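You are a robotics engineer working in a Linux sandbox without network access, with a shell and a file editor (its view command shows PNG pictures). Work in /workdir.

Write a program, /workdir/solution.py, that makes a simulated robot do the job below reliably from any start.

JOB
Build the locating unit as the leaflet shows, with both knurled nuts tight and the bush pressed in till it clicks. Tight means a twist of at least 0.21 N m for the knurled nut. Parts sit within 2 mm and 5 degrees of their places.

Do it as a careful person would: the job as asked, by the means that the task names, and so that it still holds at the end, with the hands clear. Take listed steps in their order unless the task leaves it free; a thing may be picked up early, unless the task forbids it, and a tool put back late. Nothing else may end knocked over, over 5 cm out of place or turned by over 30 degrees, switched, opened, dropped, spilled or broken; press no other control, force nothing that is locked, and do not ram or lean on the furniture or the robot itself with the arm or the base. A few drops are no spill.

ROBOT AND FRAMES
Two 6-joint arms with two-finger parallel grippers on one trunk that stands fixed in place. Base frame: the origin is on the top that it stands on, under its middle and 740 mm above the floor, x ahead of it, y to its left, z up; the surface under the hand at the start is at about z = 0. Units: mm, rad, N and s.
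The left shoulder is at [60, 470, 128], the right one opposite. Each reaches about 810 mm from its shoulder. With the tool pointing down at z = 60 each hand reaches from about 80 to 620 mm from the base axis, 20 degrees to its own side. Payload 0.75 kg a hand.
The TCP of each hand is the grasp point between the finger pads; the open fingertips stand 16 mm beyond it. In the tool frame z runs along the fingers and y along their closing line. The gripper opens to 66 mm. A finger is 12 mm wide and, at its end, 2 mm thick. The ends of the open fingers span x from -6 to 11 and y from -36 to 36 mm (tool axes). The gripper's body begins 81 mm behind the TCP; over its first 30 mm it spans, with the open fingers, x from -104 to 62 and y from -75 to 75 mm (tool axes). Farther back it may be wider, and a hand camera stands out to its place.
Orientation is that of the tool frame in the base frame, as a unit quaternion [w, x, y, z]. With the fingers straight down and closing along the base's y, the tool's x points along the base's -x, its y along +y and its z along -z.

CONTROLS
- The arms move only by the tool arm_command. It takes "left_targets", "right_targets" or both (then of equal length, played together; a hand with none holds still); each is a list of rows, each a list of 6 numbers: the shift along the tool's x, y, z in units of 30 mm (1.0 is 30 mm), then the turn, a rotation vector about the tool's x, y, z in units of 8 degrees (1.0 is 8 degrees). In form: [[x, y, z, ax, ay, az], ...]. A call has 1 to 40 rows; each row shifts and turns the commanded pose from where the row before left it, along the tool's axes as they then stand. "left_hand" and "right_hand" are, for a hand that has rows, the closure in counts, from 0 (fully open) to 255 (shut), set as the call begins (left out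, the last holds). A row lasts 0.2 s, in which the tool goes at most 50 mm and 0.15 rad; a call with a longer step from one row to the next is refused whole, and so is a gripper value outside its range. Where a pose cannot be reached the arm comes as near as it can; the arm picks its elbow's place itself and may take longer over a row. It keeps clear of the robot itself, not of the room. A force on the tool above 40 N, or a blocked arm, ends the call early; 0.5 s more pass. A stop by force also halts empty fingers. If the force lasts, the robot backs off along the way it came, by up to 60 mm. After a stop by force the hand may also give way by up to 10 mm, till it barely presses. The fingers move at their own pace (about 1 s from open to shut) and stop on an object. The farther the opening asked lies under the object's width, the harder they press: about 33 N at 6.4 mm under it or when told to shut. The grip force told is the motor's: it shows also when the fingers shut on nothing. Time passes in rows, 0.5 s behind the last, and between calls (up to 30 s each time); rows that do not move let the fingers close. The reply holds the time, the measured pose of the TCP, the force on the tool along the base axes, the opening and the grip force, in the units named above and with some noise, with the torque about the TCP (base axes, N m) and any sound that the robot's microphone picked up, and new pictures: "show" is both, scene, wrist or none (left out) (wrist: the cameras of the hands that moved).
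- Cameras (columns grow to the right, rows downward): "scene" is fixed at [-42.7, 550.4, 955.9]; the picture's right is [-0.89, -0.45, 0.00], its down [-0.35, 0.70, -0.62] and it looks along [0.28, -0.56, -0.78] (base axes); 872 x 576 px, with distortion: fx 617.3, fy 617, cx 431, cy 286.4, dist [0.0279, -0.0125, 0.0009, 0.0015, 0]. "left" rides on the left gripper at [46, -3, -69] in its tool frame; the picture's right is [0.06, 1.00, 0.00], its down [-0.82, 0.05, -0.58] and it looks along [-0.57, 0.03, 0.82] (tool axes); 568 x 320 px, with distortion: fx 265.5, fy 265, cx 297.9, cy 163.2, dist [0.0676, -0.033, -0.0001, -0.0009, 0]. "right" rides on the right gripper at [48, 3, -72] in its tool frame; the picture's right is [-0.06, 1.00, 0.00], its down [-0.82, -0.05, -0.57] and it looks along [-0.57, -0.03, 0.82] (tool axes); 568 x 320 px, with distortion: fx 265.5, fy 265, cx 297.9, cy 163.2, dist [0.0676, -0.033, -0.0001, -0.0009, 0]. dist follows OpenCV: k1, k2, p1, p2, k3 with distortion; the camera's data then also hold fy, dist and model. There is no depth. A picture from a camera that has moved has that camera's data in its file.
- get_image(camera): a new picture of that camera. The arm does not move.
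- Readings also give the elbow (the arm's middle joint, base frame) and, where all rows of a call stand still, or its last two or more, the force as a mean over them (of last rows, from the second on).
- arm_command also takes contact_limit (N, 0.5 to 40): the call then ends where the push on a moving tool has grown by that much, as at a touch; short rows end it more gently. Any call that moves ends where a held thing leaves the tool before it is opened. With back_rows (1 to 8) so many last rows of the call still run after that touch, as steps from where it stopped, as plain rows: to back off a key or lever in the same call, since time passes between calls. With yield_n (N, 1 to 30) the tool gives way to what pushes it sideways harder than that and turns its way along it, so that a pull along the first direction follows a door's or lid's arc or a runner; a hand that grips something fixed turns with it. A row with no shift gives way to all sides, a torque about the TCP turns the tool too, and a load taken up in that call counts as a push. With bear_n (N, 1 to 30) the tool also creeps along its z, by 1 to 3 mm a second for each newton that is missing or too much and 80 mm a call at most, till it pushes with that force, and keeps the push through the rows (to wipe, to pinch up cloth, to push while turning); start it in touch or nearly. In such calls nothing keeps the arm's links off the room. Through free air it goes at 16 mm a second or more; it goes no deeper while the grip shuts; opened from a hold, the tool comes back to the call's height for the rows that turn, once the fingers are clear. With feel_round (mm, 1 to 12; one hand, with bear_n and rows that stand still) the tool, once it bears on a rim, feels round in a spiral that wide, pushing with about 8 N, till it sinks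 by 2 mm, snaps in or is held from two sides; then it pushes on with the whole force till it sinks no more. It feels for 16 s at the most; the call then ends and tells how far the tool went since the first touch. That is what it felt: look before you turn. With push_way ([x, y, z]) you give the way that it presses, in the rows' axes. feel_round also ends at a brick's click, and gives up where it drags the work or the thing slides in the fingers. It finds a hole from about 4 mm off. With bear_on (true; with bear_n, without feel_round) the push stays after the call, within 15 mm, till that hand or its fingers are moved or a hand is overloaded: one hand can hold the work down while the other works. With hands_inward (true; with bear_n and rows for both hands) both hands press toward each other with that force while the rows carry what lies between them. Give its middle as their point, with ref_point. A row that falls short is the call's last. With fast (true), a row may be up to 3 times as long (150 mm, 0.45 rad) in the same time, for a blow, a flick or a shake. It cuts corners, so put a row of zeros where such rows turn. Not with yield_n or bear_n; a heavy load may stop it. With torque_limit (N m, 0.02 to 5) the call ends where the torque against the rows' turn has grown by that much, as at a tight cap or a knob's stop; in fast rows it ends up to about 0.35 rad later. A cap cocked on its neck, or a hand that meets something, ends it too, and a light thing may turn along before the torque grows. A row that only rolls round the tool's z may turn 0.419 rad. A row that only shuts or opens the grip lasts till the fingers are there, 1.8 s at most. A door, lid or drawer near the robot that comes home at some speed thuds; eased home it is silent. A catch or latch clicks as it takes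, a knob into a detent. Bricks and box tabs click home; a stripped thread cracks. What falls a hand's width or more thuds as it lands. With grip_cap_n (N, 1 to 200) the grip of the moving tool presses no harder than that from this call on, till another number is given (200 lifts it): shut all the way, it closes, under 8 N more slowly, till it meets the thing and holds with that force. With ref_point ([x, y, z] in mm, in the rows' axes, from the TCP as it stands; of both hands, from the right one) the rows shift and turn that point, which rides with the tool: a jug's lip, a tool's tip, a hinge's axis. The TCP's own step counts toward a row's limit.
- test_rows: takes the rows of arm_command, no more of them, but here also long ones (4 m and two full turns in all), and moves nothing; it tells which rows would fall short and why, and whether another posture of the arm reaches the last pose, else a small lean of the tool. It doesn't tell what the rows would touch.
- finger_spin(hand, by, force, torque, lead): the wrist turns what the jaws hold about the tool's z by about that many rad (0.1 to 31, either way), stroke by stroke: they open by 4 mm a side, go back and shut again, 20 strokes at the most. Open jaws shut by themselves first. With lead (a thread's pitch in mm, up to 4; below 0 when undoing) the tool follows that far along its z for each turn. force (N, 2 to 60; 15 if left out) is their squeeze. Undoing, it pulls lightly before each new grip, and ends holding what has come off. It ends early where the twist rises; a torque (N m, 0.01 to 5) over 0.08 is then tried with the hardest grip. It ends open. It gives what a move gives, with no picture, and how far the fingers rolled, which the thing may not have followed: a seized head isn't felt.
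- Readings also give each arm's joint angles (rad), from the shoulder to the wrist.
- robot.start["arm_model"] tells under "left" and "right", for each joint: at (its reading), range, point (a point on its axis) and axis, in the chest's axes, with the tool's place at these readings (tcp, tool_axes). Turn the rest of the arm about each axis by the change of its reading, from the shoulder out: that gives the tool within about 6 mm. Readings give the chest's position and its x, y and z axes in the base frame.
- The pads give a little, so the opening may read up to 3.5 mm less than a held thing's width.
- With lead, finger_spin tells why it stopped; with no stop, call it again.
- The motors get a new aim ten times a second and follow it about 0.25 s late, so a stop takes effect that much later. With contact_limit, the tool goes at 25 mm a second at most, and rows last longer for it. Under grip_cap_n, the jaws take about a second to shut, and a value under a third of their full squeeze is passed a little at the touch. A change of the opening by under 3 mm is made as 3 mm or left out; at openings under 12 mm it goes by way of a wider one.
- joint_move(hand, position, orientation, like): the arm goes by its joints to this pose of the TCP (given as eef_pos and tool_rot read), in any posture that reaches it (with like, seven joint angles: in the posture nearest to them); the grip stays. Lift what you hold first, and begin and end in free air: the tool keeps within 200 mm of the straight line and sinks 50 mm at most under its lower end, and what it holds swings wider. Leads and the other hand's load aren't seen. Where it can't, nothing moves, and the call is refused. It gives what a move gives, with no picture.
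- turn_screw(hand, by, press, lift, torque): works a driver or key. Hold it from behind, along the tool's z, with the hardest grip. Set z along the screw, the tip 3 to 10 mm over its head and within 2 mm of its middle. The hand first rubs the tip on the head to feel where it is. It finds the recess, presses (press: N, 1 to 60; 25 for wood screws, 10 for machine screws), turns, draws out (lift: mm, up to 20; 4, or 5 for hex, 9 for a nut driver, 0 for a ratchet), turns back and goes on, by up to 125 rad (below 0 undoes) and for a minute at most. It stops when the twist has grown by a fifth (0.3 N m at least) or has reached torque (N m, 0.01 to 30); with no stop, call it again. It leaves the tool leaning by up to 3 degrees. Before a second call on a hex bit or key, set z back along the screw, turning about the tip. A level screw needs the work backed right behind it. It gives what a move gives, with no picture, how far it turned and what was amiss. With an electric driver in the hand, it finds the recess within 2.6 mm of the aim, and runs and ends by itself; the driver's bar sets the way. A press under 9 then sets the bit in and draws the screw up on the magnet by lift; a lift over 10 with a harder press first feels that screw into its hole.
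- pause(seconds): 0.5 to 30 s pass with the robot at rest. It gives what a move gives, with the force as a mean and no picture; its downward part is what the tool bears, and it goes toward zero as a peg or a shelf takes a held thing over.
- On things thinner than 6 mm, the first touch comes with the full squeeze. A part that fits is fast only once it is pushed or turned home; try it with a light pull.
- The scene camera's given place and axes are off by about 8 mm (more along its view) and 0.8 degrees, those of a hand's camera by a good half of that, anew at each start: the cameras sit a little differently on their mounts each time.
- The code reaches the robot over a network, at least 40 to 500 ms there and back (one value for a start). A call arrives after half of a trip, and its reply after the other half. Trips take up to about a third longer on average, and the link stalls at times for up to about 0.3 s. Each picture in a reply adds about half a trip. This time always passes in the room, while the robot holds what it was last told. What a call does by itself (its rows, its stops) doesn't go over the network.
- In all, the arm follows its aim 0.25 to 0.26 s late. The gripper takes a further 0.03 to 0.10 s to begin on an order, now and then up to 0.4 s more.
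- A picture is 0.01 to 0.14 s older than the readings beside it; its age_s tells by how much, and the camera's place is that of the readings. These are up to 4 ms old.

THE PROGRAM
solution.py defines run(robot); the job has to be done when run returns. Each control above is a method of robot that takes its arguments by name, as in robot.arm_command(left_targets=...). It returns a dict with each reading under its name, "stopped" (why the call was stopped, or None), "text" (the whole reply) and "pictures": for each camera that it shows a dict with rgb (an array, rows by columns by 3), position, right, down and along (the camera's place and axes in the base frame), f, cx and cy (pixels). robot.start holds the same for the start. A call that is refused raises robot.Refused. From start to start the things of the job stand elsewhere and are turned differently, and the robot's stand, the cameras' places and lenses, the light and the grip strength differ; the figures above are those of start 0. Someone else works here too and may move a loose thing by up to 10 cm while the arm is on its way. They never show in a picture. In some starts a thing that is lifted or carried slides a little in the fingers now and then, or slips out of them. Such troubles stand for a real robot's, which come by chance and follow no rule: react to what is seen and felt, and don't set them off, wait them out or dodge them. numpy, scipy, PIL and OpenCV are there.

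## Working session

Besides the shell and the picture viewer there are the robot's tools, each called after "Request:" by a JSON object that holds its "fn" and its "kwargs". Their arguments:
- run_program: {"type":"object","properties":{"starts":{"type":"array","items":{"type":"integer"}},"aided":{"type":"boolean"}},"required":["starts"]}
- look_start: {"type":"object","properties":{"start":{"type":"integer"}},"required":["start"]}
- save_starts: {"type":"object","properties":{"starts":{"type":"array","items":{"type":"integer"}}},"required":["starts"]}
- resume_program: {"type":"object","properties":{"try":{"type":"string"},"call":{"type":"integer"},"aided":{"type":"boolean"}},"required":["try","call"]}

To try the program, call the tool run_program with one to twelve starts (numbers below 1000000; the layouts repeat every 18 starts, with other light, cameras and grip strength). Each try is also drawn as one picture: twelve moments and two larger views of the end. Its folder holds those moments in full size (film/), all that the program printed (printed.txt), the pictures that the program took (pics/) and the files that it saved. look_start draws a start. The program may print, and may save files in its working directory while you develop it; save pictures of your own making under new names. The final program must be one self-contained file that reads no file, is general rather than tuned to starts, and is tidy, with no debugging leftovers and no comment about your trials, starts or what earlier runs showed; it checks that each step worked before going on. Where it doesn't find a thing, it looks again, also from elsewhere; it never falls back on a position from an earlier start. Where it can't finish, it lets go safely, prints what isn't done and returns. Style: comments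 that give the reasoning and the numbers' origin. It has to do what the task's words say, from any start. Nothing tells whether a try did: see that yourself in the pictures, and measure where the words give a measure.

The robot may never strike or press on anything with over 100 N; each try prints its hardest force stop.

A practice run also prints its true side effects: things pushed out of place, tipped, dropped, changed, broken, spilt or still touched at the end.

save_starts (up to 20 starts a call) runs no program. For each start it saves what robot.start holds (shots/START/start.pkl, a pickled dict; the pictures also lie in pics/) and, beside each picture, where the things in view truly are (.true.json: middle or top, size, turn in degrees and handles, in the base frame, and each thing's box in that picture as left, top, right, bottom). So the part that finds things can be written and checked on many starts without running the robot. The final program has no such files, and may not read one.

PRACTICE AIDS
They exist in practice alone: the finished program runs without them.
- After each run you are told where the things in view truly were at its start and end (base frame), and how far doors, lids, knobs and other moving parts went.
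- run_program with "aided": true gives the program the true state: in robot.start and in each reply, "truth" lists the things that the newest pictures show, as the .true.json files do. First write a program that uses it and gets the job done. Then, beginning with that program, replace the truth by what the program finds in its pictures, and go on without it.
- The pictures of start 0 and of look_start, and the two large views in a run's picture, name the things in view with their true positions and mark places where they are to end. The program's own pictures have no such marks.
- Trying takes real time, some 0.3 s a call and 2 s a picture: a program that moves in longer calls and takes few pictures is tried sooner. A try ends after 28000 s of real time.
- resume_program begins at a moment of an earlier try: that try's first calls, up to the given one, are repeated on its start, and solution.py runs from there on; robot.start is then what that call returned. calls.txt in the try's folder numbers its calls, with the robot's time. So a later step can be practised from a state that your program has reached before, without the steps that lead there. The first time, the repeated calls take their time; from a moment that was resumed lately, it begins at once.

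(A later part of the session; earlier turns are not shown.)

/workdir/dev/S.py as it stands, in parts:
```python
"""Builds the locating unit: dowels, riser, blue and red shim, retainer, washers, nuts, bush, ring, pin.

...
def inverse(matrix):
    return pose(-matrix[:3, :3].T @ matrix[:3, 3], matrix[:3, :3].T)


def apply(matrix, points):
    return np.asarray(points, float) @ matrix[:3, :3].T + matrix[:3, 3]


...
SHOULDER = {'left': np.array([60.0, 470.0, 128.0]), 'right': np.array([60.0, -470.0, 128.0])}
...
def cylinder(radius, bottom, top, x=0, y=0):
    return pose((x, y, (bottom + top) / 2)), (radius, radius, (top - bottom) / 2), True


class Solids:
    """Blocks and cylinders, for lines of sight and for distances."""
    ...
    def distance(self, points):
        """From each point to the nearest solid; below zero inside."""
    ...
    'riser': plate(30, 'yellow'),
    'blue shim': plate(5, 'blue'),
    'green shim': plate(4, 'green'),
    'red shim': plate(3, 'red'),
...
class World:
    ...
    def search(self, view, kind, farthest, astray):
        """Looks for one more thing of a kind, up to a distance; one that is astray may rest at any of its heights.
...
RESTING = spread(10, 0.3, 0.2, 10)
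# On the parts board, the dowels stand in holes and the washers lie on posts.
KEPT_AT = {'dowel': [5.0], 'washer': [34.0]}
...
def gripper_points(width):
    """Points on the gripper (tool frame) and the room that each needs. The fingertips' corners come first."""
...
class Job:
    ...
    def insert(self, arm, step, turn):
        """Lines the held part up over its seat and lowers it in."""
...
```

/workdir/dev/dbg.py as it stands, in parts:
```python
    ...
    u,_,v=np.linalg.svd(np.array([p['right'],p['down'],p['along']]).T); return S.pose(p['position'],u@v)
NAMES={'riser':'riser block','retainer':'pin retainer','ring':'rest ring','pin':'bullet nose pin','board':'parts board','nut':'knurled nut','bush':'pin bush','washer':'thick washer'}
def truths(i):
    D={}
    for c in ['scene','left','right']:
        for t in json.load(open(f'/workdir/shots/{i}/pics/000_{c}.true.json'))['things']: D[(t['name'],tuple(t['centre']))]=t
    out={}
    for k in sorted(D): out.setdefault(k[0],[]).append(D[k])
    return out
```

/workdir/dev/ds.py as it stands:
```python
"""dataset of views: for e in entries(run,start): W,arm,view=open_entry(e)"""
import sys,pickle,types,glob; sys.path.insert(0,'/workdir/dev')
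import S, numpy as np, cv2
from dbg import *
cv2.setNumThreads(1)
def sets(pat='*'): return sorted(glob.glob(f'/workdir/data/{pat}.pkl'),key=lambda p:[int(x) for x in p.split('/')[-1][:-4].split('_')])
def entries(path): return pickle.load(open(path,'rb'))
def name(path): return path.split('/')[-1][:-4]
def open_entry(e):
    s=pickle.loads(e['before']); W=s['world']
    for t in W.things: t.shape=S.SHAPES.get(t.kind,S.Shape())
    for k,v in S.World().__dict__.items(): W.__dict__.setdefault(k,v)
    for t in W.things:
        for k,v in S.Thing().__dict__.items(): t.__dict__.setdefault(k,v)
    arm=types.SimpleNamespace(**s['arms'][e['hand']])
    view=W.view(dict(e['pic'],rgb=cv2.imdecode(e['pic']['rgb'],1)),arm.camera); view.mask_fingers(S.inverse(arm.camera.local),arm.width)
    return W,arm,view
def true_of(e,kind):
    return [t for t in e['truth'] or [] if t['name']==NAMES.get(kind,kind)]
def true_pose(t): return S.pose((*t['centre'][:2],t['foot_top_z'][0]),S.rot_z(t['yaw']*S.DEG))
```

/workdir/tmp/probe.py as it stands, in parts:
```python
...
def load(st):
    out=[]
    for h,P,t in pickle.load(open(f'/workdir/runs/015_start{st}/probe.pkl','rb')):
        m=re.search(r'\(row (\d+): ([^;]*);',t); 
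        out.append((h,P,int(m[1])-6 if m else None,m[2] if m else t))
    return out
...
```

View /workdir/tmp/a.png

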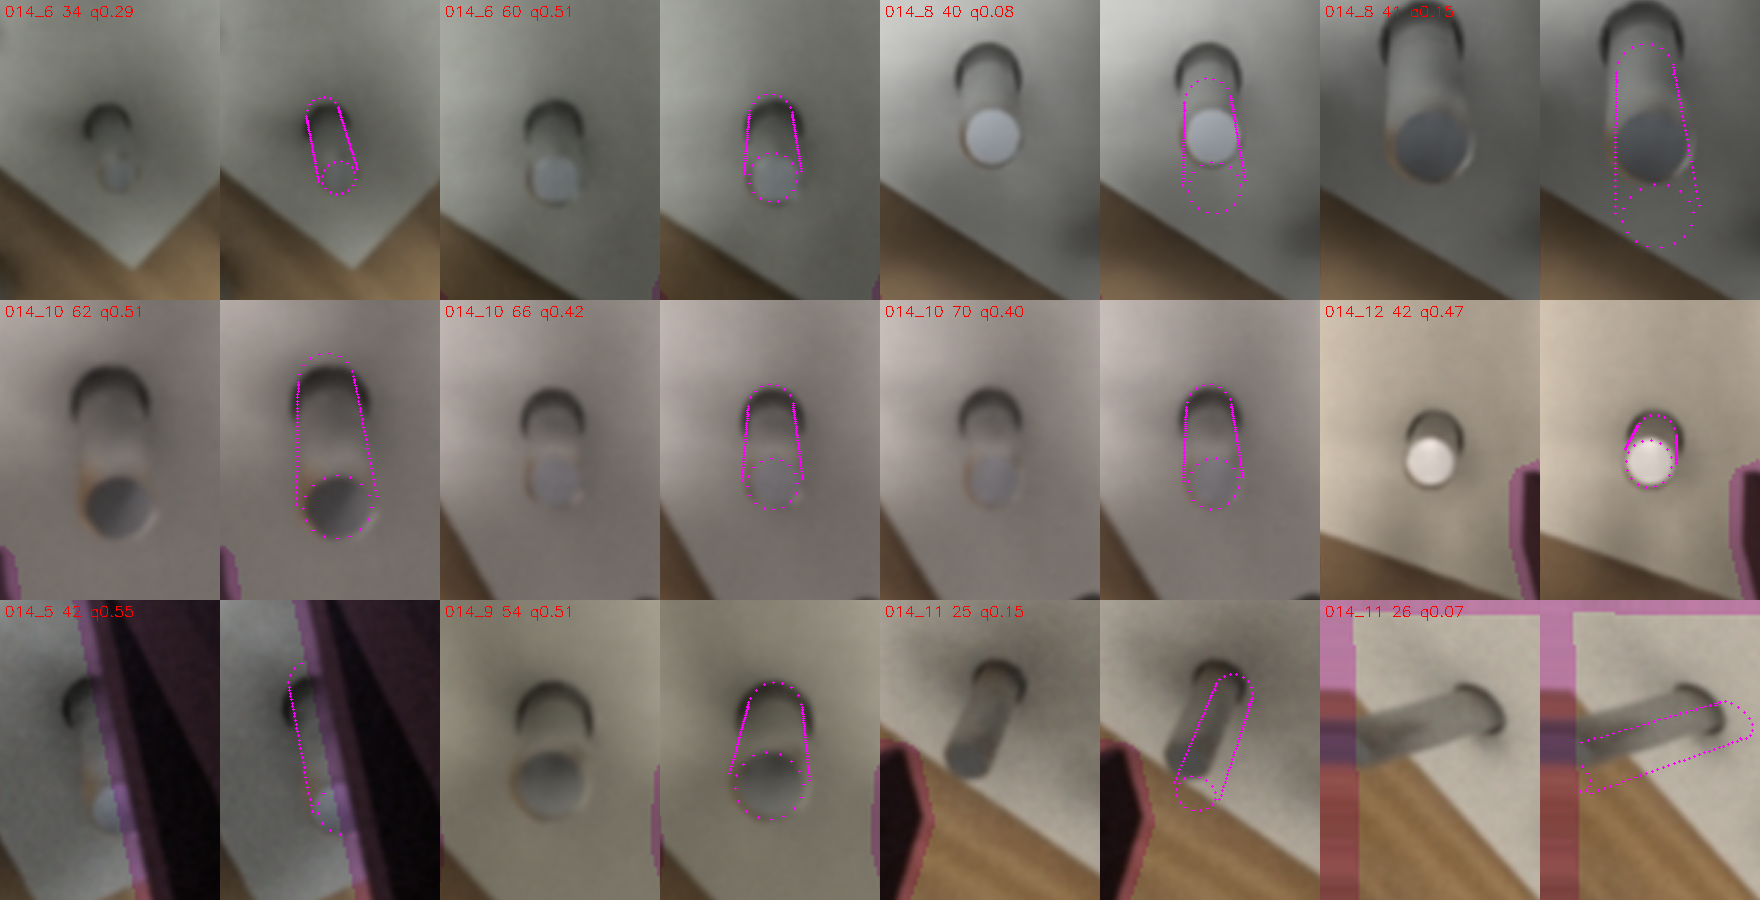

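```bash
cd /workdir; export OMP_NUM_THREADS=1 OPENBLAS_NUM_THREADS=1; export PYTHONPATH=$PYTHONPATH:/workdir/dev; cat > tmp/v2.py <<'E'
from ds import *
import collections,re
o=pickle.load(open('runs/015_start1/probe.pkl','rb'))
c=collections.Counter(re.sub(r'[-\d.]+','#',x[2]) for x in o)
for k,v in c.most_common(6): print(v,k[:700]);print()
print(o[5][2])
for k in ['riser block','blue shim','red shim','green shim','pin retainer','rest ring','bullet nose pin','parts board','leaflet']:
    print(k,[tuple(round(v) for v in t['centre'][:2]) for i in range(18) for t in truths(i).get(k,[])])
print(collections.Counter(k for i in range(18) for k in truths(i)))
for i in range(18):
    T=truths(i); B=S.inverse(true_pose(T['parts board'][0])); print(i,round(T['parts board'][0]['yaw']),*[k[:3]+str([tuple(int(round(v)) for v in S.apply(B,t['centre'])[:2]) for t in T.get(k,[])]) for k in('dowel','knurled nut','thick washer','pin bush')])
E
python tmp/v2.py
```

```text
78 every row is in reach

68 left hand would fall short: row #, #, #, #, #, #, #, #, #, #, # (row #: the arm would meet the robot's body; short by # mm and # rad; no clear posture reaches the last pose from here)

41 left hand would fall short: row #, #, #, #, #, #, #, #, #, # (row #: the arm would meet the robot's body; short by # mm and # rad; no clear posture reaches the last pose from here)

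36 left hand would fall short: row #, # (row #: the arm would meet the robot's body; short by # mm and # rad; no clear posture reaches the last pose from here)

30 left hand would fall short: row #, #, #, #, #, #, #, #, #, #, #, #, # (row #: the arm would meet the robot's body; short by # mm and # rad; no clear posture reaches the last pose from here)

28 left hand would fall short: row #, #, # (row #: the arm would meet the robot's body; short by # mm and # rad; no clear posture reaches the last pose from here)

left hand would fall short: row 20, 21, 22, 23, 24, 25, 26, 27, 28, 29, 30 (row 20: the arm would meet the robot's body; short by 4.0 mm and 0.0 rad; no clear posture reaches the last pose from here)
riser block [(175, -102), (91, 143), (413, 294), (440, 56), (125, 180), (422, 148), (414, 297), (225, 150), (182, -8), (51, 216), (130, 194), (265, 217), (151, 67), (254, -111), (303, 258), (219, 96), (176, 230), (329, 252)]
blue shim [(307, 351), (355, 496), (403, 509), (485, 309), (405, 439), (427, 370), (528, 429), (347, 271), (332, 285), (371, 452), (417, 475), (354, 455), (460, 380), (313, 308), (374, 411), (496, 458), (441, 451), (369, 438)]
red shim [(177, 276), (207, 468), (267, 446), (343, 259), (255, 439), (289, 429), (378, 435), (198, 289), (194, 343), (234, 511), (282, 408), (208, 419), (316, 420), (164, 292), (241, 481), (347, 437), (297, 494), (223, 404)]
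green shim [(242, 313), (281, 482), (335, 477), (414, 284), (330, 439), (358, 399), (453, 432), (272, 280), (263, 314), (302, 481), (388, 400), (239, 300), (307, 446), (422, 447), (369, 472), (296, 421)]
pin retainer [(317, 150), (328, 305), (146, 116), (244, 97), (357, 266), (191, 259), (188, -77), (448, 136), (222, 119), (234, 309), (282, 242), (139, 59), (105, 252), (418, 113), (377, 27), (234, 250), (392, 148), (468, 87)]
rest ring [(205, -12), (449, -369), (409, -359), (171, -94), (128, 25), (149, 171), (171, -212), (120, 10), (220, -120), (362, -294), (-3, 117), (418, 105), (431, -23), (548, -342), (125, -186), (622, -138), (220, -408), (197, -47)]
bullet nose pin [(317, -227), (121, 33), (456, 108), (28, -130), (310, -58), (205, -178), (470, -102), (405, -117), (496, -288), (9, -85), (413, -307), (162, -271), (507, -243), (171, -232), (175, -72), (166, -9), (248, -10), (165, -96)]
parts board [(419, -319), (369, -159), (213, -196), (292, -325), (224, -246), (294, -217), (358, -197), (449, -296), (365, -369), (229, -167), (193, -213), (347, -265), (300, -246), (385, -328), (331, -239), (333, -222), (261, -183), (420, -243)]
leaflet [(646, 146), (599, 164), (609, -82), (544, 97), (573, 28), (632, 3), (485, 57), (553, -46), (591, 37), (602, 79), (533, 68), (538, 154), (571, 62), (646, 33)]
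Counter({'blue shim': 18, 'bullet nose pin': 18, 'dowel': 18, 'knurled nut': 18, 'parts board': 18, 'pin bush': 18, 'pin retainer': 18, 'red shim': 18, 'rest ring': 18, 'riser block': 18, 'thick washer': 18, 'green shim': 16, 'leaflet': 14, 'shim rest': 4, 'folding rule': 2})
0 -79 dow[(-85, 40), (-25, 40)] knu[(-95, -34), (-30, -35)] thi[(100, -36), (100, 40)] pin[(35, -35)]
1 -88 dow[(-86, 40), (-26, 40)] knu[(-95, -35), (-30, -35)] thi[(100, -36), (99, 40)] pin[(35, -35)]
2 -59 dow[(-85, 41), (-25, 40)] knu[(-95, -35), (-30, -34)] thi[(100, -34), (100, 40)] pin[(35, -35)]
3 -92 dow[(-24, 40), (-84, 40)] knu[(-30, -35), (-95, -35)] thi[(100, -36), (101, 40)] pin[(35, -36)]
4 -81 dow[(-85, 40), (-25, 39)] knu[(-95, -36), (-30, -36)] thi[(100, -35), (100, 40)] pin[(35, -35)]
5 -85 dow[(-85, 41), (-25, 40)] knu[(-95, -34), (-30, -35)] thi[(100, -36), (101, 39)] pin[(35, -35)]
6 -87 dow[(-84, 40), (-24, 40)] knu[(-95, -35), (-30, -34)] thi[(100, -35), (100, 39)] pin[(35, -35)]
7 -91 dow[(-25, 41), (-85, 41)] knu[(-30, -35), (-95, -35)] thi[(100, -35), (100, 40)] pin[(35, -35)]
8 -98 dow[(-25, 40), (-85, 40)] knu[(-29, -35), (-95, -36)] thi[(101, -34), (100, 40)] pin[(35, -35)]
9 -86 dow[(-84, 40), (-24, 40)] knu[(-95, -34), (-30, -35)] thi[(100, -36), (100, 39)] pin[(35, -36)]
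10 -99 dow[(-25, 41), (-84, 41)] knu[(-30, -34), (-95, -33)] thi[(100, -36), (100, 39)] pin[(35, -35)]
11 -93 dow[(-24, 40), (-84, 41)] knu[(-30, -35), (-95, -34)] thi[(100, -36), (100, 39)] pin[(35, -35)]
12 -70 dow[(-84, 40), (-25, 41)] knu[(-95, -35), (-30, -35)] thi[(100, -35), (101, 40)] pin[(35, -35)]
13 -90 dow[(-25, 40), (-85, 40)] knu[(-30, -35), (-95, -35)] thi[(100, -34), (100, 41)] pin[(35, -34)]
14 -94 dow[(-25, 40), (-85, 41)] knu[(-30, -34), (-95, -34)] thi[(100, -35), (100, 40)] pin[(35, -35)]
15 -100 dow[(-25, 39), (-85, 39)] knu[(-29, -36), (-94, -36)] thi[(101, -35), (100, 40)] pin[(36, -35)]
16 -98 dow[(-25, 40), (-84, 40)] knu[(-29, -35), (-95, -36)] thi[(101, -34), (100, 40)] pin[(35, -34)]
17 -89 dow[(-85, 39), (-25, 39)] knu[(-96, -35), (-31, -35)] thi[(99, -36), (100, 39)] pin[(34, -36)]
```

```bash
cd /workdir; cat > tmp/v3.py <<'E'
import cv2,numpy as np
ims=[cv2.resize(cv2.imread(f'shots/{i}/pics/000_scene.png'),(581,384),interpolation=cv2.INTER_AREA) for i in (1,3,5,6,8,9,10,14,17)]
cv2.imwrite('tmp/a.png',np.vstack([np.hstack(ims[i:i+3]) for i in (0,3,6)]))
E
python tmp/v3.py
```

```text
(no output)
```

View /workdir/tmp/a.png

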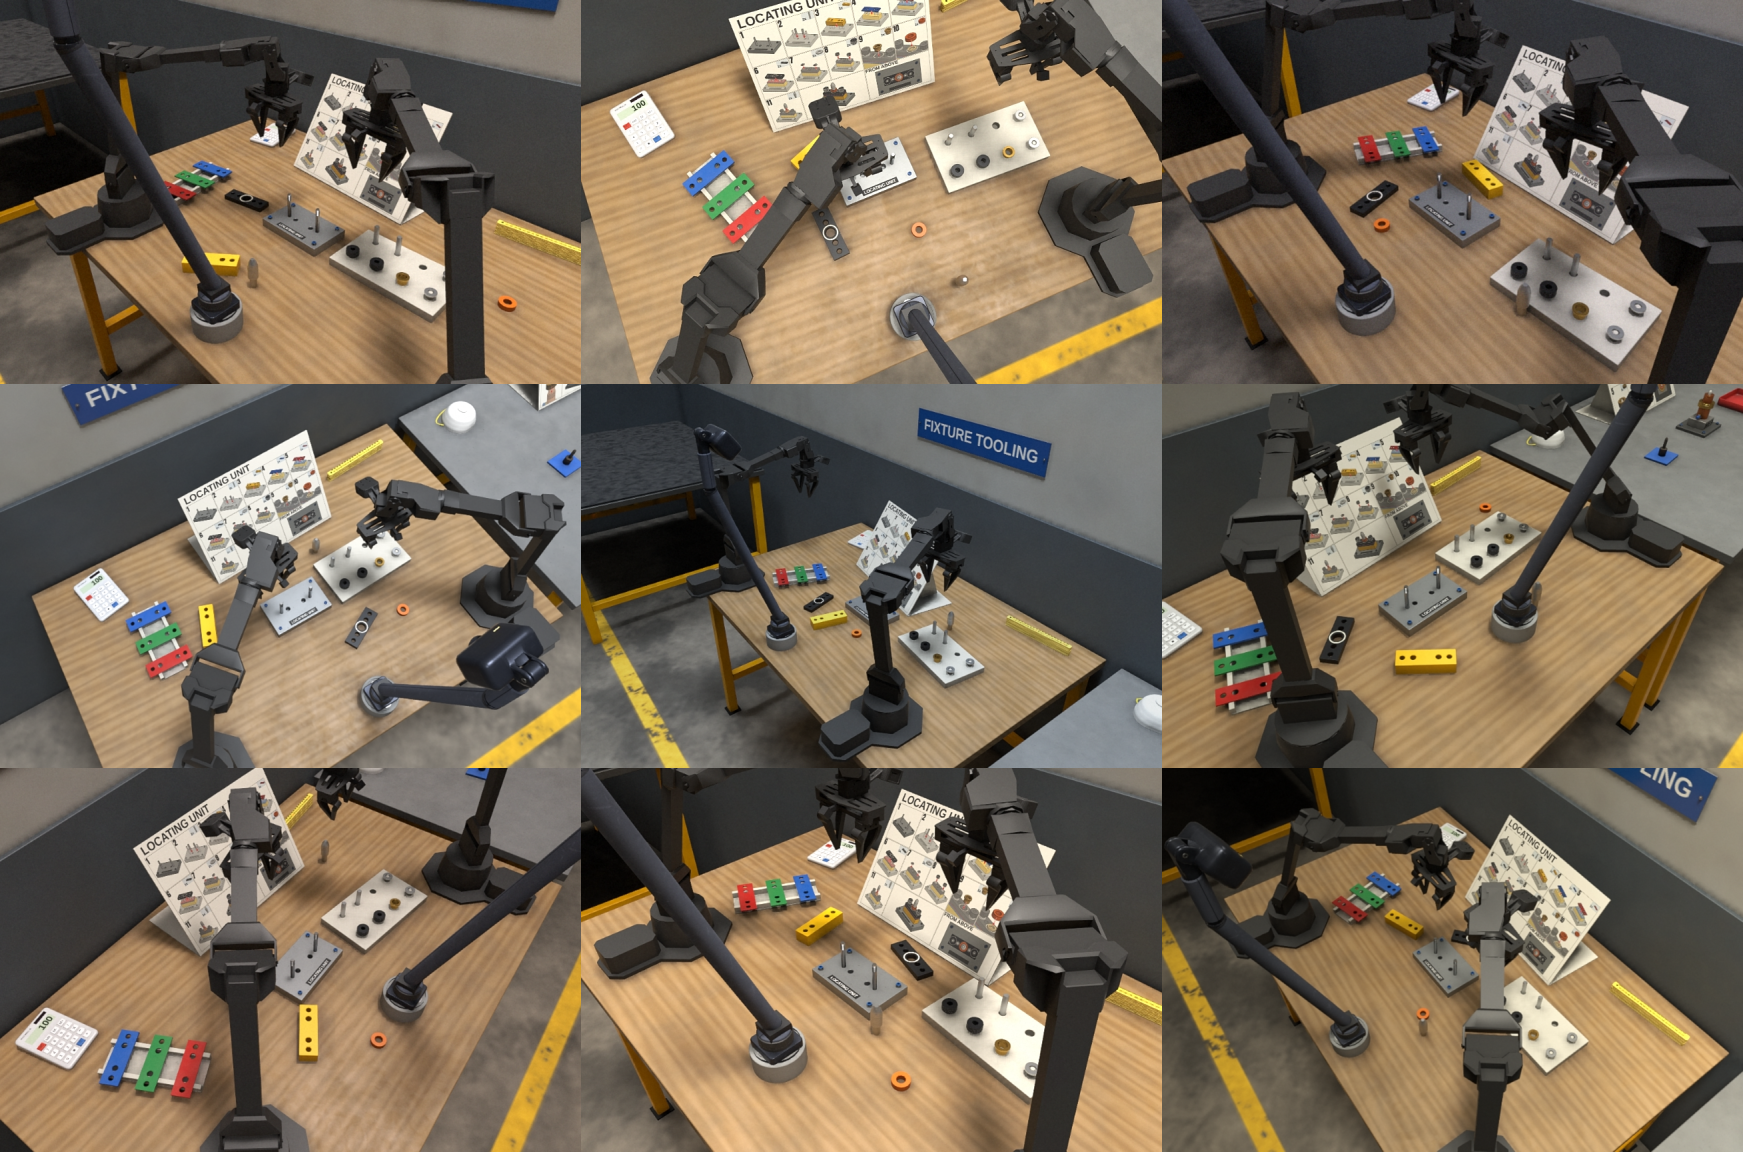

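```bash
cd /workdir; export OMP_NUM_THREADS=1 OPENBLAS_NUM_THREADS=1; export PYTHONPATH=$PYTHONPATH:/workdir/dev; cat > tmp/v4.py <<'E'
from ds import *
import re,itertools
rows=[]
for st in(0,1,3):
    for h,poses,t in pickle.load(open(f'runs/015_start{st}/probe.pkl','rb')):
        m=re.search(r'short: row (\d+)',t)
        if m and 'body' not in t: continue
        k=int(m.group(1))-7 if m else 99
        if k<0: continue
        P=poses[1:]; rs=[np.hypot(*(p[:2,3]-S.SHOULDER[h][:2])) for p in P]
        rows.append((h,P,k,rs))
print(len(rows))
G=S.gripper_points(66)
def first(h,P,sol,marg):
    pts=np.array([S.apply(p,G[:,:3]) for p in P]); d=(sol.distance(pts.reshape(-1,3)).reshape(len(P),-1)-G[:,3]).min(1)
    b=np.nonzero(d<marg)[0]; return b[0] if len(b) else 24
for r,top in itertools.product((50,60,70,80),(80,130,180)):
    sol={h:S.Solids([S.cylinder(r,0,top,*S.SHOULDER[h][:2]),S.cylinder(105,0,15,*S.SHOULDER[h][:2])]) for h in S.HANDS}
    e=np.array([(first(h,P,sol[h],0)-min(k,24))*10 for h,P,k,rs in rows if P[0][2,3]<100])
    print(r,top,np.percentile(e,[0,2,10,50,90,98,100]))
import collections
for z in(12,40,80,140,220): print(z,np.percentile([270-10*min(k,24) for h,P,k,rs in rows if abs(P[0][2,3]-z)<1],[0,10,50,90,100]))
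E
python tmp/v4.py
```

```text
1244
50 80 [-10.   0.  10.  60.  70. 100. 110.]
50 130 [-30. -10.  10.  40.  60.  70.  80.]
50 180 [-40. -10.   0.  30.  60.  70.  70.]
60 80 [-10.   0.  10.  50.  60.  90. 100.]
60 130 [-40. -19.   0.  30.  50.  60.  70.]
60 180 [-50. -20.   0.  30.  50.  60.  60.]
70 80 [-10.   0.  10.  40.  50.  70.  90.]
70 130 [-50. -29. -10.  20.  40.  50.  60.]
70 180 [-60. -30. -10.  20.  40.  50.  50.]
80 80 [-20. -10.  10.  30.  40.  60.  80.]
80 130 [-60. -39. -20.  10.  30.  40.  50.]
80 180 [-70. -40. -20.  10.  30.  40.  40.]
12 [100. 121. 150. 210. 220.]
40 [110. 121. 150. 180. 210.]
80 [ 90. 110. 140. 150. 170.]
140 [ 40.  50.  60.  70. 110.]
220 [ 30.  30.  30.  30. 120.]
```

```bash
cd /workdir; export OMP_NUM_THREADS=1 OPENBLAS_NUM_THREADS=1; export PYTHONPATH=$PYTHONPATH:/workdir/dev; grep -n -i "slipped\|left the tool\|SLID\|not where" runs/014_start*/printed.txt | cut -c1-260 | head -40; cat dev/lg.py; head -c 1500 runs/014_start6/printed.txt; echo; tail -n 25 runs/014_start4/printed.txt | cut -c1-250
```

```text
runs/014_start1/printed.txt:43:[73 280s] riser: it is not where it was
runs/014_start10/printed.txt:35:[62 259s] dowel: it is not where it was
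runs/014_start10/printed.txt:38:[66 267s] dowel: it is not where it was
runs/014_start10/printed.txt:41:[70 275s] dowel: it is not where it was
runs/014_start10/printed.txt:44:[74 282s] dowel: it is not where it was
runs/014_start10/printed.txt:47:[78 290s] dowel: it is not where it was
runs/014_start10/printed.txt:50:[82 298s] dowel: it is not where it was
runs/014_start10/printed.txt:53:[86 306s] dowel: it is not where it was
runs/014_start10/printed.txt:56:[90 314s] dowel: it is not where it was
runs/014_start10/printed.txt:59:[94 321s] dowel: it is not where it was
runs/014_start10/printed.txt:62:[98 329s] dowel: it is not where it was
runs/014_start11/printed.txt:36:[54 221s] dowel: it is not where it was
runs/014_start12/printed.txt:27:[55 227s]     SLID [ 1.76  0.03 -2.39  0.   -0.12  0.  ] rims 0.00 -> 0.88
runs/014_start12/printed.txt:53:[88 323s] riser: it is not where it was
runs/014_start12/printed.txt:128:[230 716s]    !! arm_command stopped in row 7 (left hand): the held thing left the tool; the commanded pose is now the measured one stopped in row 7 (left hand): the held thing left the tool; the commanded pose is now the measu
runs/014_start12/printed.txt:129:[230 716s] nut: the left arm was stopped: stopped in row 7 (left hand): the held thing left the tool; the commanded pose is now the measured one
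runs/014_start12/printed.txt:133:[291 944s]     SLID [ 1.07 -0.07  5.13  0.02 -0.04 -0.  ] rims 0.21 -> 0.73
runs/014_start12/printed.txt:171:[325 1060s]     SLID [ -0.08   0.13 -11.19  -0.    -0.03   0.  ] rims 0.35 -> 0.85
runs/014_start12/printed.txt:173:[326 1066s]     SLID [ 1.59 -0.25  0.7  -0.   -0.34 -0.  ] rims 0.46 -> 0.87
runs/014_start12/printed.txt:177:[328 1073s]     SLID [ 3.62  0.06  3.97  0.03 -0.59  0.  ] rims 0.48 -> 0.89
runs/014_start13/printed.txt:23:[44 201s] dowel: it is not where it was
runs/014_start3/printed.txt:29:[66 291s] dowel: it is not where it was
runs/014_start4/printed.txt:205:[330 1007s] pin: it is not where it was
runs/014_start6/printed.txt:33:[66 251s]    !! arm_command stopped in row 10 (right hand): the held thing left the tool; the commanded pose is now the measured one stopped in row 10 (right hand): the held thing left the tool; the commanded pose is now the meas
runs/014_start6/printed.txt:34:[66 251s] dowel: the right arm was stopped: stopped in row 10 (right hand): the held thing left the tool; the commanded pose is now the measured one
runs/014_start7/printed.txt:120:[200 645s]    !! arm_command stopped in row 6 (right hand): the held thing left the tool; the commanded pose is now the measured one stops so far: 1, the hardest at 40 N / stopped in row 6 (right hand): the held thing left the t
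runs/014_start7/printed.txt:121:[200 645s] nut: the right arm was stopped: stopped in row 6 (right hand): the held thing left the tool; the commanded pose is now the measured one
runs/014_start7/printed.txt:161:[234 779s]     SLID [ 1.16 -0.19  4.96  0.01 -0.04 -0.  ] rims 0.20 -> 0.84
runs/014_start7/printed.txt:215:[277 946s]     SLID [ 1.1  -0.11  4.98  0.01 -0.05 -0.  ] rims 0.18 -> 0.76
runs/014_start7/printed.txt:223:[281 960s]     SLID [ 0.6   0.09  8.71  0.01 -0.02 -0.  ] rims 0.26 -> 0.82
runs/014_start8/printed.txt:33:[57 235s] dowel: it is not where it was
runs/014_start8/printed.txt:71:[125 415s]    !! arm_command stopped in row 5 (left hand): the held thing left the tool; the commanded pose is now the measured one stopped in row 5 (left hand): the held thing left the tool; the commanded pose is now the measure
runs/014_start8/printed.txt:72:[125 415s] red shim: the left arm was stopped: stopped in row 5 (left hand): the held thing left the tool; the commanded pose is now the measured one
runs/014_start8/printed.txt:205:[234 708s]    !! arm_command stopped in row 9 (right hand): the held thing left the tool; the commanded pose is now the measured one stops so far: 1, the hardest at 40 N / stopped in row 9 (right hand): the held thing left the t
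runs/014_start8/printed.txt:206:[234 708s] nut: the right arm was stopped: stopped in row 9 (right hand): the held thing left the tool; the commanded pose is now the measured one
runs/014_start8/printed.txt:245:[268 843s]     SLID [ 1.15 -0.12  2.78  0.01 -0.01 -0.  ] rims 0.19 -> 0.72
runs/014_start8/printed.txt:294:[307 988s]     SLID [ 0.67 -0.18  4.    0.02 -0.01 -0.  ] rims 0.12 -> 0.79
runs/014_start8/printed.txt:329:[339 1110s]    !! arm_command stopped in row 8 (right hand): the held thing left the tool; the commanded pose is now the measured one stops so far: 3, the hardest at 41 N / stopped in row 8 (right hand): the held thing left the 
runs/014_start8/printed.txt:330:[339 1110s] nut: the right arm was stopped: stopped in row 8 (right hand): the held thing left the tool; the commanded pose is now the measured one
runs/014_start8/printed.txt:367:[371 1238s]     SLID [ 1.   -0.16  4.64  0.   -0.02 -0.  ] rims 0.12 -> 0.79
import sys,glob; sys.path.insert(0,'/workdir/dev')
import harness as H, numpy as np,re
# lg.py RUN from to hand [kind]
L=H.load(glob.glob(f'/workdir/runs/{sys.argv[1]}*')[0]); a,b,h=int(sys.argv[2]),int(sys.argv[3]),sys.argv[4]
for n,name,kw,r in L:
    if a<=n<=b:
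        k={x:(len(y) if 'targets' in x else y) for x,y in kw.items() if x not in('show','like','position','orientation','hand')}
        if isinstance(r,str): print(n,name,k,r); continue
        if h+'_eef_pos' not in r: print(n,name,r['text'][:200]); continue
        odd=[l for l in r['text'].split('\n') if not re.match(r'(time_s|left|right|chest|truth)',l)]
        T=r.get('truth') or []; T=T.get('things',[]) if isinstance(T,dict) else T
        t=[(t['centre'],t['yaw'],t['tilt']) for t in T if len(sys.argv)>5 and sys.argv[5] in t['name']]
        print(n,'%.0f'%r['time_s'],name[:8],list(k.values()),r[h+'_eef_pos'],'F',r[h+'_contact_force'],'T',r[h+'_wrist_torque'],'w',r[h+'_width'],r[h+'_finger_force'],'q6',r[h+'_joint angles'][6],' / '.join(odd)[:230],t or '')
[6 14s]     found base [337.  46.  -0.] q 0.88 c 1.00 seen 0.82 d 455
[6 14s]     found leaflet [608.  -2.   0.] q 1.00 c 0.93 seen 0.73 d 566
[14 58s]     found board [ 356. -196.    0.] q 0.92 c 0.57 seen 0.47 d 346
[31 141s]     found nut [ 320. -168.   22.] q 0.86 c 0.96 seen 0.72 d 236
[31 141s]     found bush [ 324. -232.   22.] q 0.93 c 1.00 seen 1.00 d 218
[31 141s]     found washer [ 328. -297.   34.] q 1.00 c 1.00 seen 1.00 d 190
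[31 141s]     found washer [ 403. -294.   34.] q 0.75 c 1.00 seen 1.00 d 228
[31 141s]     found dowel [ 396. -169.    5.] q 0.83 c 1.00 seen 0.69 d 287
[32 145s]     found nut [ 317. -103.   22.] q 0.78 c 1.00 seen 1.00 d 230
[32 145s]     found dowel [ 392. -108.    5.] q 0.80 c 1.00 seen 0.69 d 272
[33 149s]     found retainer [186. -76.  -0.] q 0.82 c 0.96 seen 1.00 d 323
[34 152s]     found pin [468. -99.  -0.] q 0.78 c 1.00 seen 1.00 d 329
[38 174s]     found riser [410. 298.  -0.] q 0.97 c 1.00 seen 1.00 d 393
[39 177s]     found green shim [447. 434.  20.] q 0.90 c 1.00 seen 1.00 d 268
[39 177s]     found blue shim [523. 431.  20.] q 0.82 c 1.00 seen 0.70 d 312
[41 187s]     found ring [ 170. -210.   -0.] q 0.94 c 1.00 seen 0.93 d 352
[42 191s] base@337,51,-0 | leaflet -22,3,0 | board -1,1,-0 | nut -2,1,0 | bush -1,1,0 | washer -0,1,-0 | washer 1,1,0 | dowel -1,2,-0 | nut -1,1,0 | dowel -1,2,-0 | retainer -2,1,-0 | pin -1,3,-0 | riser -4,1,-0 | green shim -6,2,0 | blue shim -5,2,-0 | ring -1,2,-0 MISSING ['red shim']
[42 191s] left 
[324 987s]     over the seat, off by [ 0.2  -0.24 -1.51] mm [-0.32  0.25 -0.35] deg
[325 989s]     lowered to 78.5, lag 0.89, off [-0.33  0.55] [-0.5, 0.0, 6.7]
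[326 990s]     end: part at [-0.31  0.69 -0.05  0.   -0.01 -0.  ]
[328 994s]     seated at [ 0.7  -1.72  0.79] [-1.1  0.7 -0. ]
[328 994s]    TRUTH ring ([241.0, 51.0, 86.0], 109.0, 0, [80.0, 92.0]) seat [244.   46.7  79.6]
[328 994s] == checkpoint pin
[328 994s] pin: right arm, lean -5, cost 1.8 
[330 1007s] pin: it is not where it was
[331 1010s]     found pin [313. -62.  -0.] q 0.90 c 1.00 seen 1.00 d 358
[331 1010s] pin: right arm, lean 0, cost 1.1 
[341 1038s]     over the seat, off by [ 0.19  0.77 -0.71] mm [ 0.21 -0.07  0.15] deg
[342 1041s]     over the seat, off by [-1.43 -0.75  1.12] mm [ 0.    0.07 -0.13] deg
[343 1044s]     over the seat, off by [ 0.63  1.38 -0.02] mm [ 0.17  0.01 -0.03] deg
[344 1048s]     over the seat, off by [ 0.1  -0.68 -0.55] mm [-0.15 -0.18  0.11] deg
[345 1050s]     lowered to 87.0, lag 3.45, off [-0.61  0.02] [10.2, 27.9, 6.8]
[346 1051s]     lowered to 77.0, lag 2.06, off [-0.67  0.21] [9.2, 29.0, 4.3]
[347 1053s]     lowered to 67.0, lag 11.02, off [-0.46  0.19] [8.0, 24.1, 8.6]
[348 1056s]     wiggled, lag 0.91
[349 1057s]     lowered to 63.5, lag 2.60, off [ 0.03 -0.28] [9.4, 27.5, 3.3]
[350 1058s]     end: part at [-0.05 -0.58  1.59  0.    0.01  0.  ]
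[352 1063s]     seated at [-0.31  0.36  1.95] [-0.3  0.4  0. ]
[352 1063s]    TRUTH pin ([240.0, 50.0, 102.0], 154.0, 0, [65.0, 139.0]) seat [244.2  46.9  64.5]
[352 1063s] == checkpoint end
[353 1070s] ALL DONE
[353 1070s] cpu 52 s
```

```bash
cd /workdir; export OMP_NUM_THREADS=1 OPENBLAS_NUM_THREADS=1; export PYTHONPATH=$PYTHONPATH:/workdir/dev; python dev/lg.py 014_start6 62 71 right dowel | cut -c1-330; python dev/lg.py 014_start8 121 130 left "red shim" | cut -c1-330; sed -n 20,34p runs/014_start3/printed.txt | cut -c1-220; grep -h "lowered" runs/014_start*/printed.txt | sed 's/.*lag \([-0-9.]*\).*/\1/' | sort -n | awk '{a[NR]=$1} END{print NR,a[int(NR*.5)],a[int(NR*.8)],a[int(NR*.9)],a[int(NR*.97)]}'; grep -h "seated at" runs/014_start*/printed.txt | wc -l;  grep -h "does not go\|not gone\|not on its\|not seen on" runs/014_start*/printed.txt | cut -d']' -f2 | sort | uniq -c
```

```text
62 245 arm_comm [14] [398.6, -169.1, 78.3] F [2.3, 2.1, 5.6] T [-0.29, 0.19, 0.01] w 27.6 0.1 q6 0.033  [([340.0, 76.0, 37.0], -43.0, 0), ([397.0, -171.0, 38.0], 93.0, 0)]
63 246 arm_comm [4] [397.8, -169.7, 70.3] F [1.9, 2.2, 6.1] T [-0.28, 0.2, 0.01] w 27.6 0.1 q6 0.033  [([340.0, 76.0, 37.0], -43.0, 0), ([397.0, -171.0, 38.0], 93.0, 0)]
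64 247 arm_comm [1, 255] [397.5, -169.9, 69.5] F [-1.6, -2.2, 4.6] T [0.17, -0.15, -0.02] w 10.8 33.2 q6 0.033  [([340.0, 76.0, 37.0], -43.0, 0), ([396.0, -170.0, 38.0], 92.0, 1)]
65 248 arm_comm [1] [397.5, -169.9, 69.4] F [-1.6, -1.4, 6.2] T [0.18, -0.15, 0.0] w 10.8 33.1 q6 0.033  [([340.0, 76.0, 37.0], -43.0, 0), ([396.0, -170.0, 38.0], 92.0, 1)]
66 251 arm_comm [10] [398.4, -168.9, 94.3] F [7.0, 6.2, 2.9] T [-0.2, 0.29, -0.03] w 0.0 25.6 q6 0.033 stopped in row 10 (right hand): the held thing left the tool; the commanded pose is now the measured one [([340.0, 76.0, 37.0], -43.0, 0), ([396.0, -171.0, 38.0], 99.0, 0)]
67 253 arm_comm [1, 217] [398.5, -168.8, 94.1] F [5.0, 4.2, 2.4] T [-0.2, 0.27, -0.02] w 10.1 0.0 q6 0.033  [([340.0, 76.0, 37.0], -43.0, 0), ([396.0, -171.0, 38.0], 99.0, 0)]
68 255 arm_comm [8] [397.3, -169.8, 125.2] F [-0.3, -1.2, -8.5] T [0.24, -0.22, 0.03] w 10.1 0.0 q6 0.033  [([340.0, 76.0, 37.0], -43.0, 0), ([396.0, -171.0, 38.0], 99.0, 0)]
69 256 joint_mo [] [397.1, -169.9, 124.4] F [0.1, 0.4, 4.8] T [-0.01, 0.02, 0.01] w 10.1 0.1 q6 0.033  [([340.0, 76.0, 37.0], -43.0, 0), ([396.0, -171.0, 38.0], 99.0, 0)]
70 258 arm_comm [7, 2] [369.5, -197.1, 193.5] F [12.7, 11.5, 5.2] T [-0.13, 0.3, -0.04] w 65.3 0.0 q6 -0.002  [([340.0, 76.0, 37.0], -43.0, 0), ([396.0, -171.0, 38.0], 99.0, 0)]
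71 260 arm_comm [6, 2] [285.0, -199.0, 193.0] F [9.2, 9.8, 4.3] T [-0.15, 0.28, 0.03] w 65.3 0.2 q6 -0.009  [([340.0, 76.0, 37.0], -43.0, 0), ([396.0, -171.0, 38.0], 99.0, 0)]
121 408 arm_comm [4] [193.1, 335.4, 34.4] F [0.8, 0.9, 6.6] T [0.22, 0.18, 0.04] w 56.0 0.1 q6 -0.934  [([194.0, 343.0, 22.0], -113.0, 0)]
122 409 arm_comm [1, 255] [193.1, 335.6, 34.0] F [-5.0, 4.7, 7.1] T [-0.21, -0.23, -0.02] w 38.7 33.0 q6 -0.929  [([195.0, 343.0, 22.0], -113.0, 0)]
123 410 arm_comm [1] [193.1, 335.6, 34.0] F [-3.5, 4.5, 7.3] T [-0.23, -0.23, -0.05] w 38.7 33.3 q6 -0.929  [([195.0, 343.0, 22.0], -113.0, 0)]
124 413 arm_comm [10] [192.1, 337.4, 56.6] F [2.2, -1.0, -8.8] T [-0.23, -0.21, -0.03] w 38.7 32.9 q6 -0.951  [([194.0, 344.0, 44.0], -113.0, 0)]
125 415 arm_comm [5] [192.0, 337.0, 78.1] F [-0.4, 0.8, 0.1] T [-0.05, 0.05, 0.05] w 0.0 26.0 q6 -0.97 stopped in row 5 (left hand): the held thing left the tool; the commanded pose is now the measured one [([192.0, 345.0, 22.0], -113.0, 0)]
126 416 arm_comm [1, 217] [191.8, 336.7, 78.1] F [-1.5, 0.8, 1.2] T [-0.05, 0.02, 0.02] w 9.9 0.1 q6 -0.969  [([192.0, 345.0, 22.0], -113.0, 0)]
127 419 arm_comm [9] [191.7, 337.4, 111.3] F [0.9, -3.3, -9.1] T [-0.19, -0.15, -0.04] w 9.9 0.0 q6 -1.0  [([192.0, 345.0, 22.0], -113.0, 0)]
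128 420 joint_mo [] [191.8, 337.5, 111.5] F [0.6, -0.6, 3.0] T [-0.05, -0.06, -0.02] w 9.9 0.1 q6 -1.002  [([192.0, 345.0, 22.0], -113.0, 0)]
129 424 arm_comm [18, 2] [167.0, 371.3, 186.5] F [0.8, -2.2, -6.0] T [-0.09, -0.19, -0.07] w 65.6 0.1 q6 -0.042  [([192.0, 345.0, 22.0], -113.0, 0)]
130 429 arm_comm [18, 40] [191.2, 337.8, 124.3] F [-0.6, 0.8, 4.7] T [0.19, 0.17, 0.09] w 55.7 0.1 q6 -0.991  [([192.0, 345.0, 22.0], -113.0, 0)]
[59 274s]     over the seat, off by [-1.52 -1.27 -0.08] mm [ 0.05  0.15 -0.08] deg
[60 276s]     over the seat, off by [-0.32 -0.35 -0.02] mm [ 0.07 -0.04  0.12] deg
[61 278s]     lowered to 19.0, lag 1.72, off [0.37 0.02] [1.8, 1.8, 8.5]
[62 280s]     lowered to 6.0, lag 0.11, off [0.32 0.16] [0.4, 0.9, 5.5]
[63 281s]     end: part at [ 0.48  0.02  1.9  -0.   -0.    0.  ]
[65 285s]     seated at [ 0.75 -0.45  2.8 ] [-0.5  0.1  0. ]
[65 285s]    TRUTH dowel ([340.0, -76.0, 37.0], -65.0, 0, [4.0, 69.0]) seat [346.1 -76.2   3.3]
[65 285s] == checkpoint dowel
[65 285s] dowel: right arm, lean 0, cost 0.1 
[66 291s] dowel: it is not where it was
[69 296s]     found dowel [ 340. -302.   -0.] q 0.83 c 1.00 seen 1.00 d 245
[69 296s] dowel: right arm, lean 0, cost 0.1 
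[79 322s]     over the seat, off by [-0.8   0.1   0.22] mm [-0.26  0.26  0.03] deg
[80 325s]     over the seat, off by [-0.55  1.1  -1.1 ] mm [ 0.32 -0.13  0.09] deg
[81 328s]     over the seat, off by [0.5  0.7  1.77] mm [ 0.17 -0.07 -0.01] deg
272 0.47 2.23 3.10 6.93
75
      1      not seen on its seat
      1  riser: the riser is not on its seat
```

```bash
cd /workdir; export OMP_NUM_THREADS=1 OPENBLAS_NUM_THREADS=1; export PYTHONPATH=$PYTHONPATH:/workdir/dev; cat > dev/moves.py <<'E'
"""moves.py RUN: jumps of things that no hand was near"""
import sys,glob; sys.path.insert(0,'/workdir/dev')
import harness as H, numpy as np
for f in sorted(glob.glob(f'/workdir/runs/{sys.argv[1]}_start*')):
    last={}; prev=None
    for n,name,kw,r in H.load(f):
        if not isinstance(r,dict) or not r.get('truth'): continue
        T=r['truth']; T=T.get('things',[]) if isinstance(T,dict) else T
        by={}
        for t in T: by.setdefault(t['name'],[]).append(t)
        for k,ts in by.items():
            if k in('dowel','knurled nut','thick washer'):
                for t in ts:
                    c=np.array(t['centre']); old=last.setdefault(k,[])
                    d=min(np.linalg.norm(np.array(r[h+'_eef_pos'])-c) for h in('left','right'))
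                    if len(old)>=2 and d>60 and min(np.linalg.norm(o-c) for o in old)>8: print(f[-10:],n,k,'new place',c,t['tilt'],'hand %.0f'%d)
                    old.append(c)
                continue
            c=np.array(ts[0]['centre']); d=min(np.linalg.norm(np.array(r[h+'_eef_pos'])-c) for h in('left','right'))
            if k in last and np.linalg.norm(last[k][0]-c)>6 and d>60: print(f[-10:],last[k][1],'->',n,k,last[k][0],c,'yaw',last[k][2],ts[0]['yaw'],'hand was %.0f now %.0f'%(last[k][3],d))
            last[k]=(c,n,ts[0]['yaw'],d)
E
python dev/moves.py 014 | cut -c1-200 | head -40
```

```text
014_start1 72 -> 73 riser block [ 91. 143.  15.] [162. 208.  15.] yaw 129.0 134.0 hand was 106 now 114
14_start12 87 -> 88 riser block [151.  67.  15.] [153. 144.  15.] yaw 171.0 160.0 hand was 104 now 92
```

```bash
cd /workdir; grep -h " press " runs/014_start{4,13}/printed.txt runs/012*/printed.txt runs/013*/printed.txt | cut -c1-150; grep -h -i "heard" runs/01[1-4]*/printed.txt | cut -c1-200 | head -20; grep -h "twist\|stroke\|pulled" runs/014_start13/printed.txt | cut -c1-170 | head -48
```

```text
[302 933s]     press 0 [-1.95  1.17  6.76] [4.3, 13.9, 2.5] 
[303 934s]     press 3 [-1.74  1.56  4.45] [7.3, 20.5, 4.2] 
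[304 935s]     press 6 [-1.63  1.75  2.85] [6.2, 19.2, 4.2] 
[305 937s]     press 9 [-1.53  1.83  1.21] [1.2, 6.1, 17.5] 
[306 938s]     press 12 [-1.43  1.82  1.21] [-2.0, -3.5, 15.8] 
[307 939s]     press 15 [-1.32  1.92  1.2 ] [3.0, 7.3, 23.2] 
[308 941s]     press 18 [-1.22  1.92  1.2 ] [2.4, 8.6, 26.5] 
[309 942s]     press 21 [-1.22  1.9   1.07] [-1.4, -3.0, 24.6] 
[310 943s]     press 24 [-1.53  1.6   0.37] [2.4, 7.4, 30.5] snap
[292 840s]     press 0 [-0.33  0.24  1.81] [4.1, 4.7, 10.9] 
[293 841s]     press 3 [-0.33  0.24  1.71] [5.2, 7.6, 17.5] 
[294 842s]     press 6 [-0.33  0.25  1.69] [4.1, 6.0, 19.5] 
[295 844s]     press 9 [-0.33  0.16  1.68] [-5.4, -9.4, 13.9] 
[296 845s]     press 12 [-0.33  0.16  1.58] [-1.4, -3.3, 20.4] 
[297 846s]     press 15 [-0.33  0.16  1.58] [1.6, 1.6, 26.9] 
[298 847s]     press 18 [-0.43  0.16  1.57] [1.5, 0.6, 29.6] 
[299 848s]     press 21 [-0.43  0.17  1.45] [0.1, 0.2, 32.5] 
[300 850s]     press 24 [-0.24 -0.22  0.45] [-1.2, -2.3, 34.5] snap
[270 763s]     press 0 [0.42 0.16 4.59] [13.9, 21.8, 5.1] None
[271 765s]     press 4 [0.44 0.36 4.5 ] [12.4, 19.7, 6.5] None
[272 766s]     press 8 [0.45 0.56 3.51] [-8.2, -13.4, 12.2] None
[273 768s]     press 12 [0.45 0.56 3.52] [-4.6, -8.8, 15.7] None
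[274 770s]     press 16 [0.65 0.47 2.84] [0.4, 3.9, 24.1] None
[275 771s]     press 20 [0.66 0.47 2.75] [3.2, 6.9, 31.1] None
[276 773s]     press 24 [0.76 0.57 2.76] [3.9, 7.0, 33.4] None
[274 770s]    !! arm_command None heard: snap
[300 850s]    !! arm_command None heard: snap
[310 943s]    !! arm_command None heard: snap
[203 598s]     twist 0.04 q6 2.80 w 28.4 rise 7.7
[204 599s]     pulled 0.1 [-13.9, -22.3, -13.0]
[205 604s]     stroke: found True nut at [ 0.07 -0.2   8.43  0.01  0.01  0.  ] tool miss [ 0.6  1.  -6.8]
[208 612s]     twist 0.06 q6 2.79 w 28.4 rise 6.4
[209 616s]     stroke: found True nut at [ 0.08 -0.28  6.61  0.    0.01  0.  ] tool miss [0.2 0.9 6.8]
[212 625s]     twist 0.04 q6 2.79 w 28.8 rise 5.1
[213 630s]     stroke: found True nut at [ 0.14 -0.18  5.32  0.    0.01  0.  ] tool miss [0.2 0.4 5.8]
[216 638s]     twist 0.06 q6 2.80 w 28.8 rise 3.8
[217 643s]     stroke: found True nut at [ 0.02 -0.38  4.26  0.    0.    0.  ] tool miss [0.3 0.2 5.8]
[220 653s]     twist 0.07 q6 2.79 w 28.0 rise 2.5
[221 657s]     stroke: found True nut at [ 0.26 -0.38  3.49  0.    0.01  0.  ] tool miss [0.4 0.4 0.3]
[222 662s]     twist 0.03 q6 2.79 w 28.8 rise 1.2
[223 666s]     stroke: found True nut at [ 0.2  -0.43  2.34  0.01  0.01  0.  ] tool miss [ 0.2 -0.2  1.6]
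[224 674s]     twist -0.23 q6 1.43 w 28.0 rise 0.2
[225 675s]     twist 0.27 q6 1.443 goal 1.482 w 28.0
[226 676s]     twist 0.30 q6 1.494 goal 1.532 w 28.0
[227 677s]     twist 0.29 q6 1.544 goal 1.582 w 28.0
[228 678s]     twist 0.37 q6 1.592 goal 1.632 w 28.4
[229 679s]     twist 0.38 q6 1.638 goal 1.682 w 28.4
[230 680s]     twist 0.35 q6 1.692 goal 1.732 w 28.4
[231 681s]     twist 0.07 q6 1.756 goal 1.782 w 28.0
[232 682s]     twist 0.15 q6 1.807 goal 1.832 w 28.0
[233 683s]     twist 0.15 q6 1.853 goal 1.882 w 27.6
[234 684s]     twist 0.20 q6 1.898 goal 1.932 w 27.2
[235 685s]     twist 0.29 q6 1.941 goal 1.982 w 27.2
[236 686s]     twist 0.47 q6 1.983 goal 2.032 w 27.2
[237 687s]     twist 0.38 q6 2.042 goal 2.082 w 26.8
[253 726s]     twist 0.07 q6 2.79 w 28.0 rise 7.7
[254 728s]     pulled 2.7 [-4.8, -6.3, -21.8]
[255 732s]     stroke: found True nut at [ 0.01 -0.38  8.1   0.01  0.    0.  ] tool miss [-1.4 -0.1  5.3]
[258 740s]     twist 0.05 q6 2.80 w 28.8 rise 6.4
[259 745s]     stroke: found True nut at [ 0.28 -0.53  6.83  0.01 -0.01 -0.  ] tool miss [-0.4 -0.2  0.2]
[260 750s]     twist 0.05 q6 2.80 w 28.0 rise 5.1
[261 754s]     stroke: found True nut at [ 0.06 -0.37  5.23 -0.   -0.01 -0.  ] tool miss [-1.  -0.1  0.8]
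[262 758s]     twist 0.08 q6 2.79 w 28.8 rise 3.7
[263 763s]     stroke: found True nut at [ 0.11 -0.48  4.08 -0.   -0.01 -0.  ] tool miss [-1.   0.2  1. ]
[264 767s]     twist 0.01 q6 2.80 w 28.8 rise 2.4
[265 772s]     stroke: found True nut at [ 0.05 -0.45  2.79  0.   -0.01 -0.  ] tool miss [-1.3  0.1  1.4]
[266 780s]     twist 0.09 q6 2.79 w 28.4 rise 1.0
[267 785s]     stroke: found True nut at [-0.11 -0.45  1.6   0.01  0.    0.  ] tool miss [-0.7 -0.3  1.2]
[268 791s]     twist -0.16 q6 0.66 w 28.4 rise 0.2
[269 792s]     twist 0.30 q6 0.682 goal 0.714 w 28.4
[270 793s]     twist 0.43 q6 0.724 goal 0.764 w 28.4
[271 794s]     twist 0.46 q6 0.773 goal 0.814 w 28.4
```

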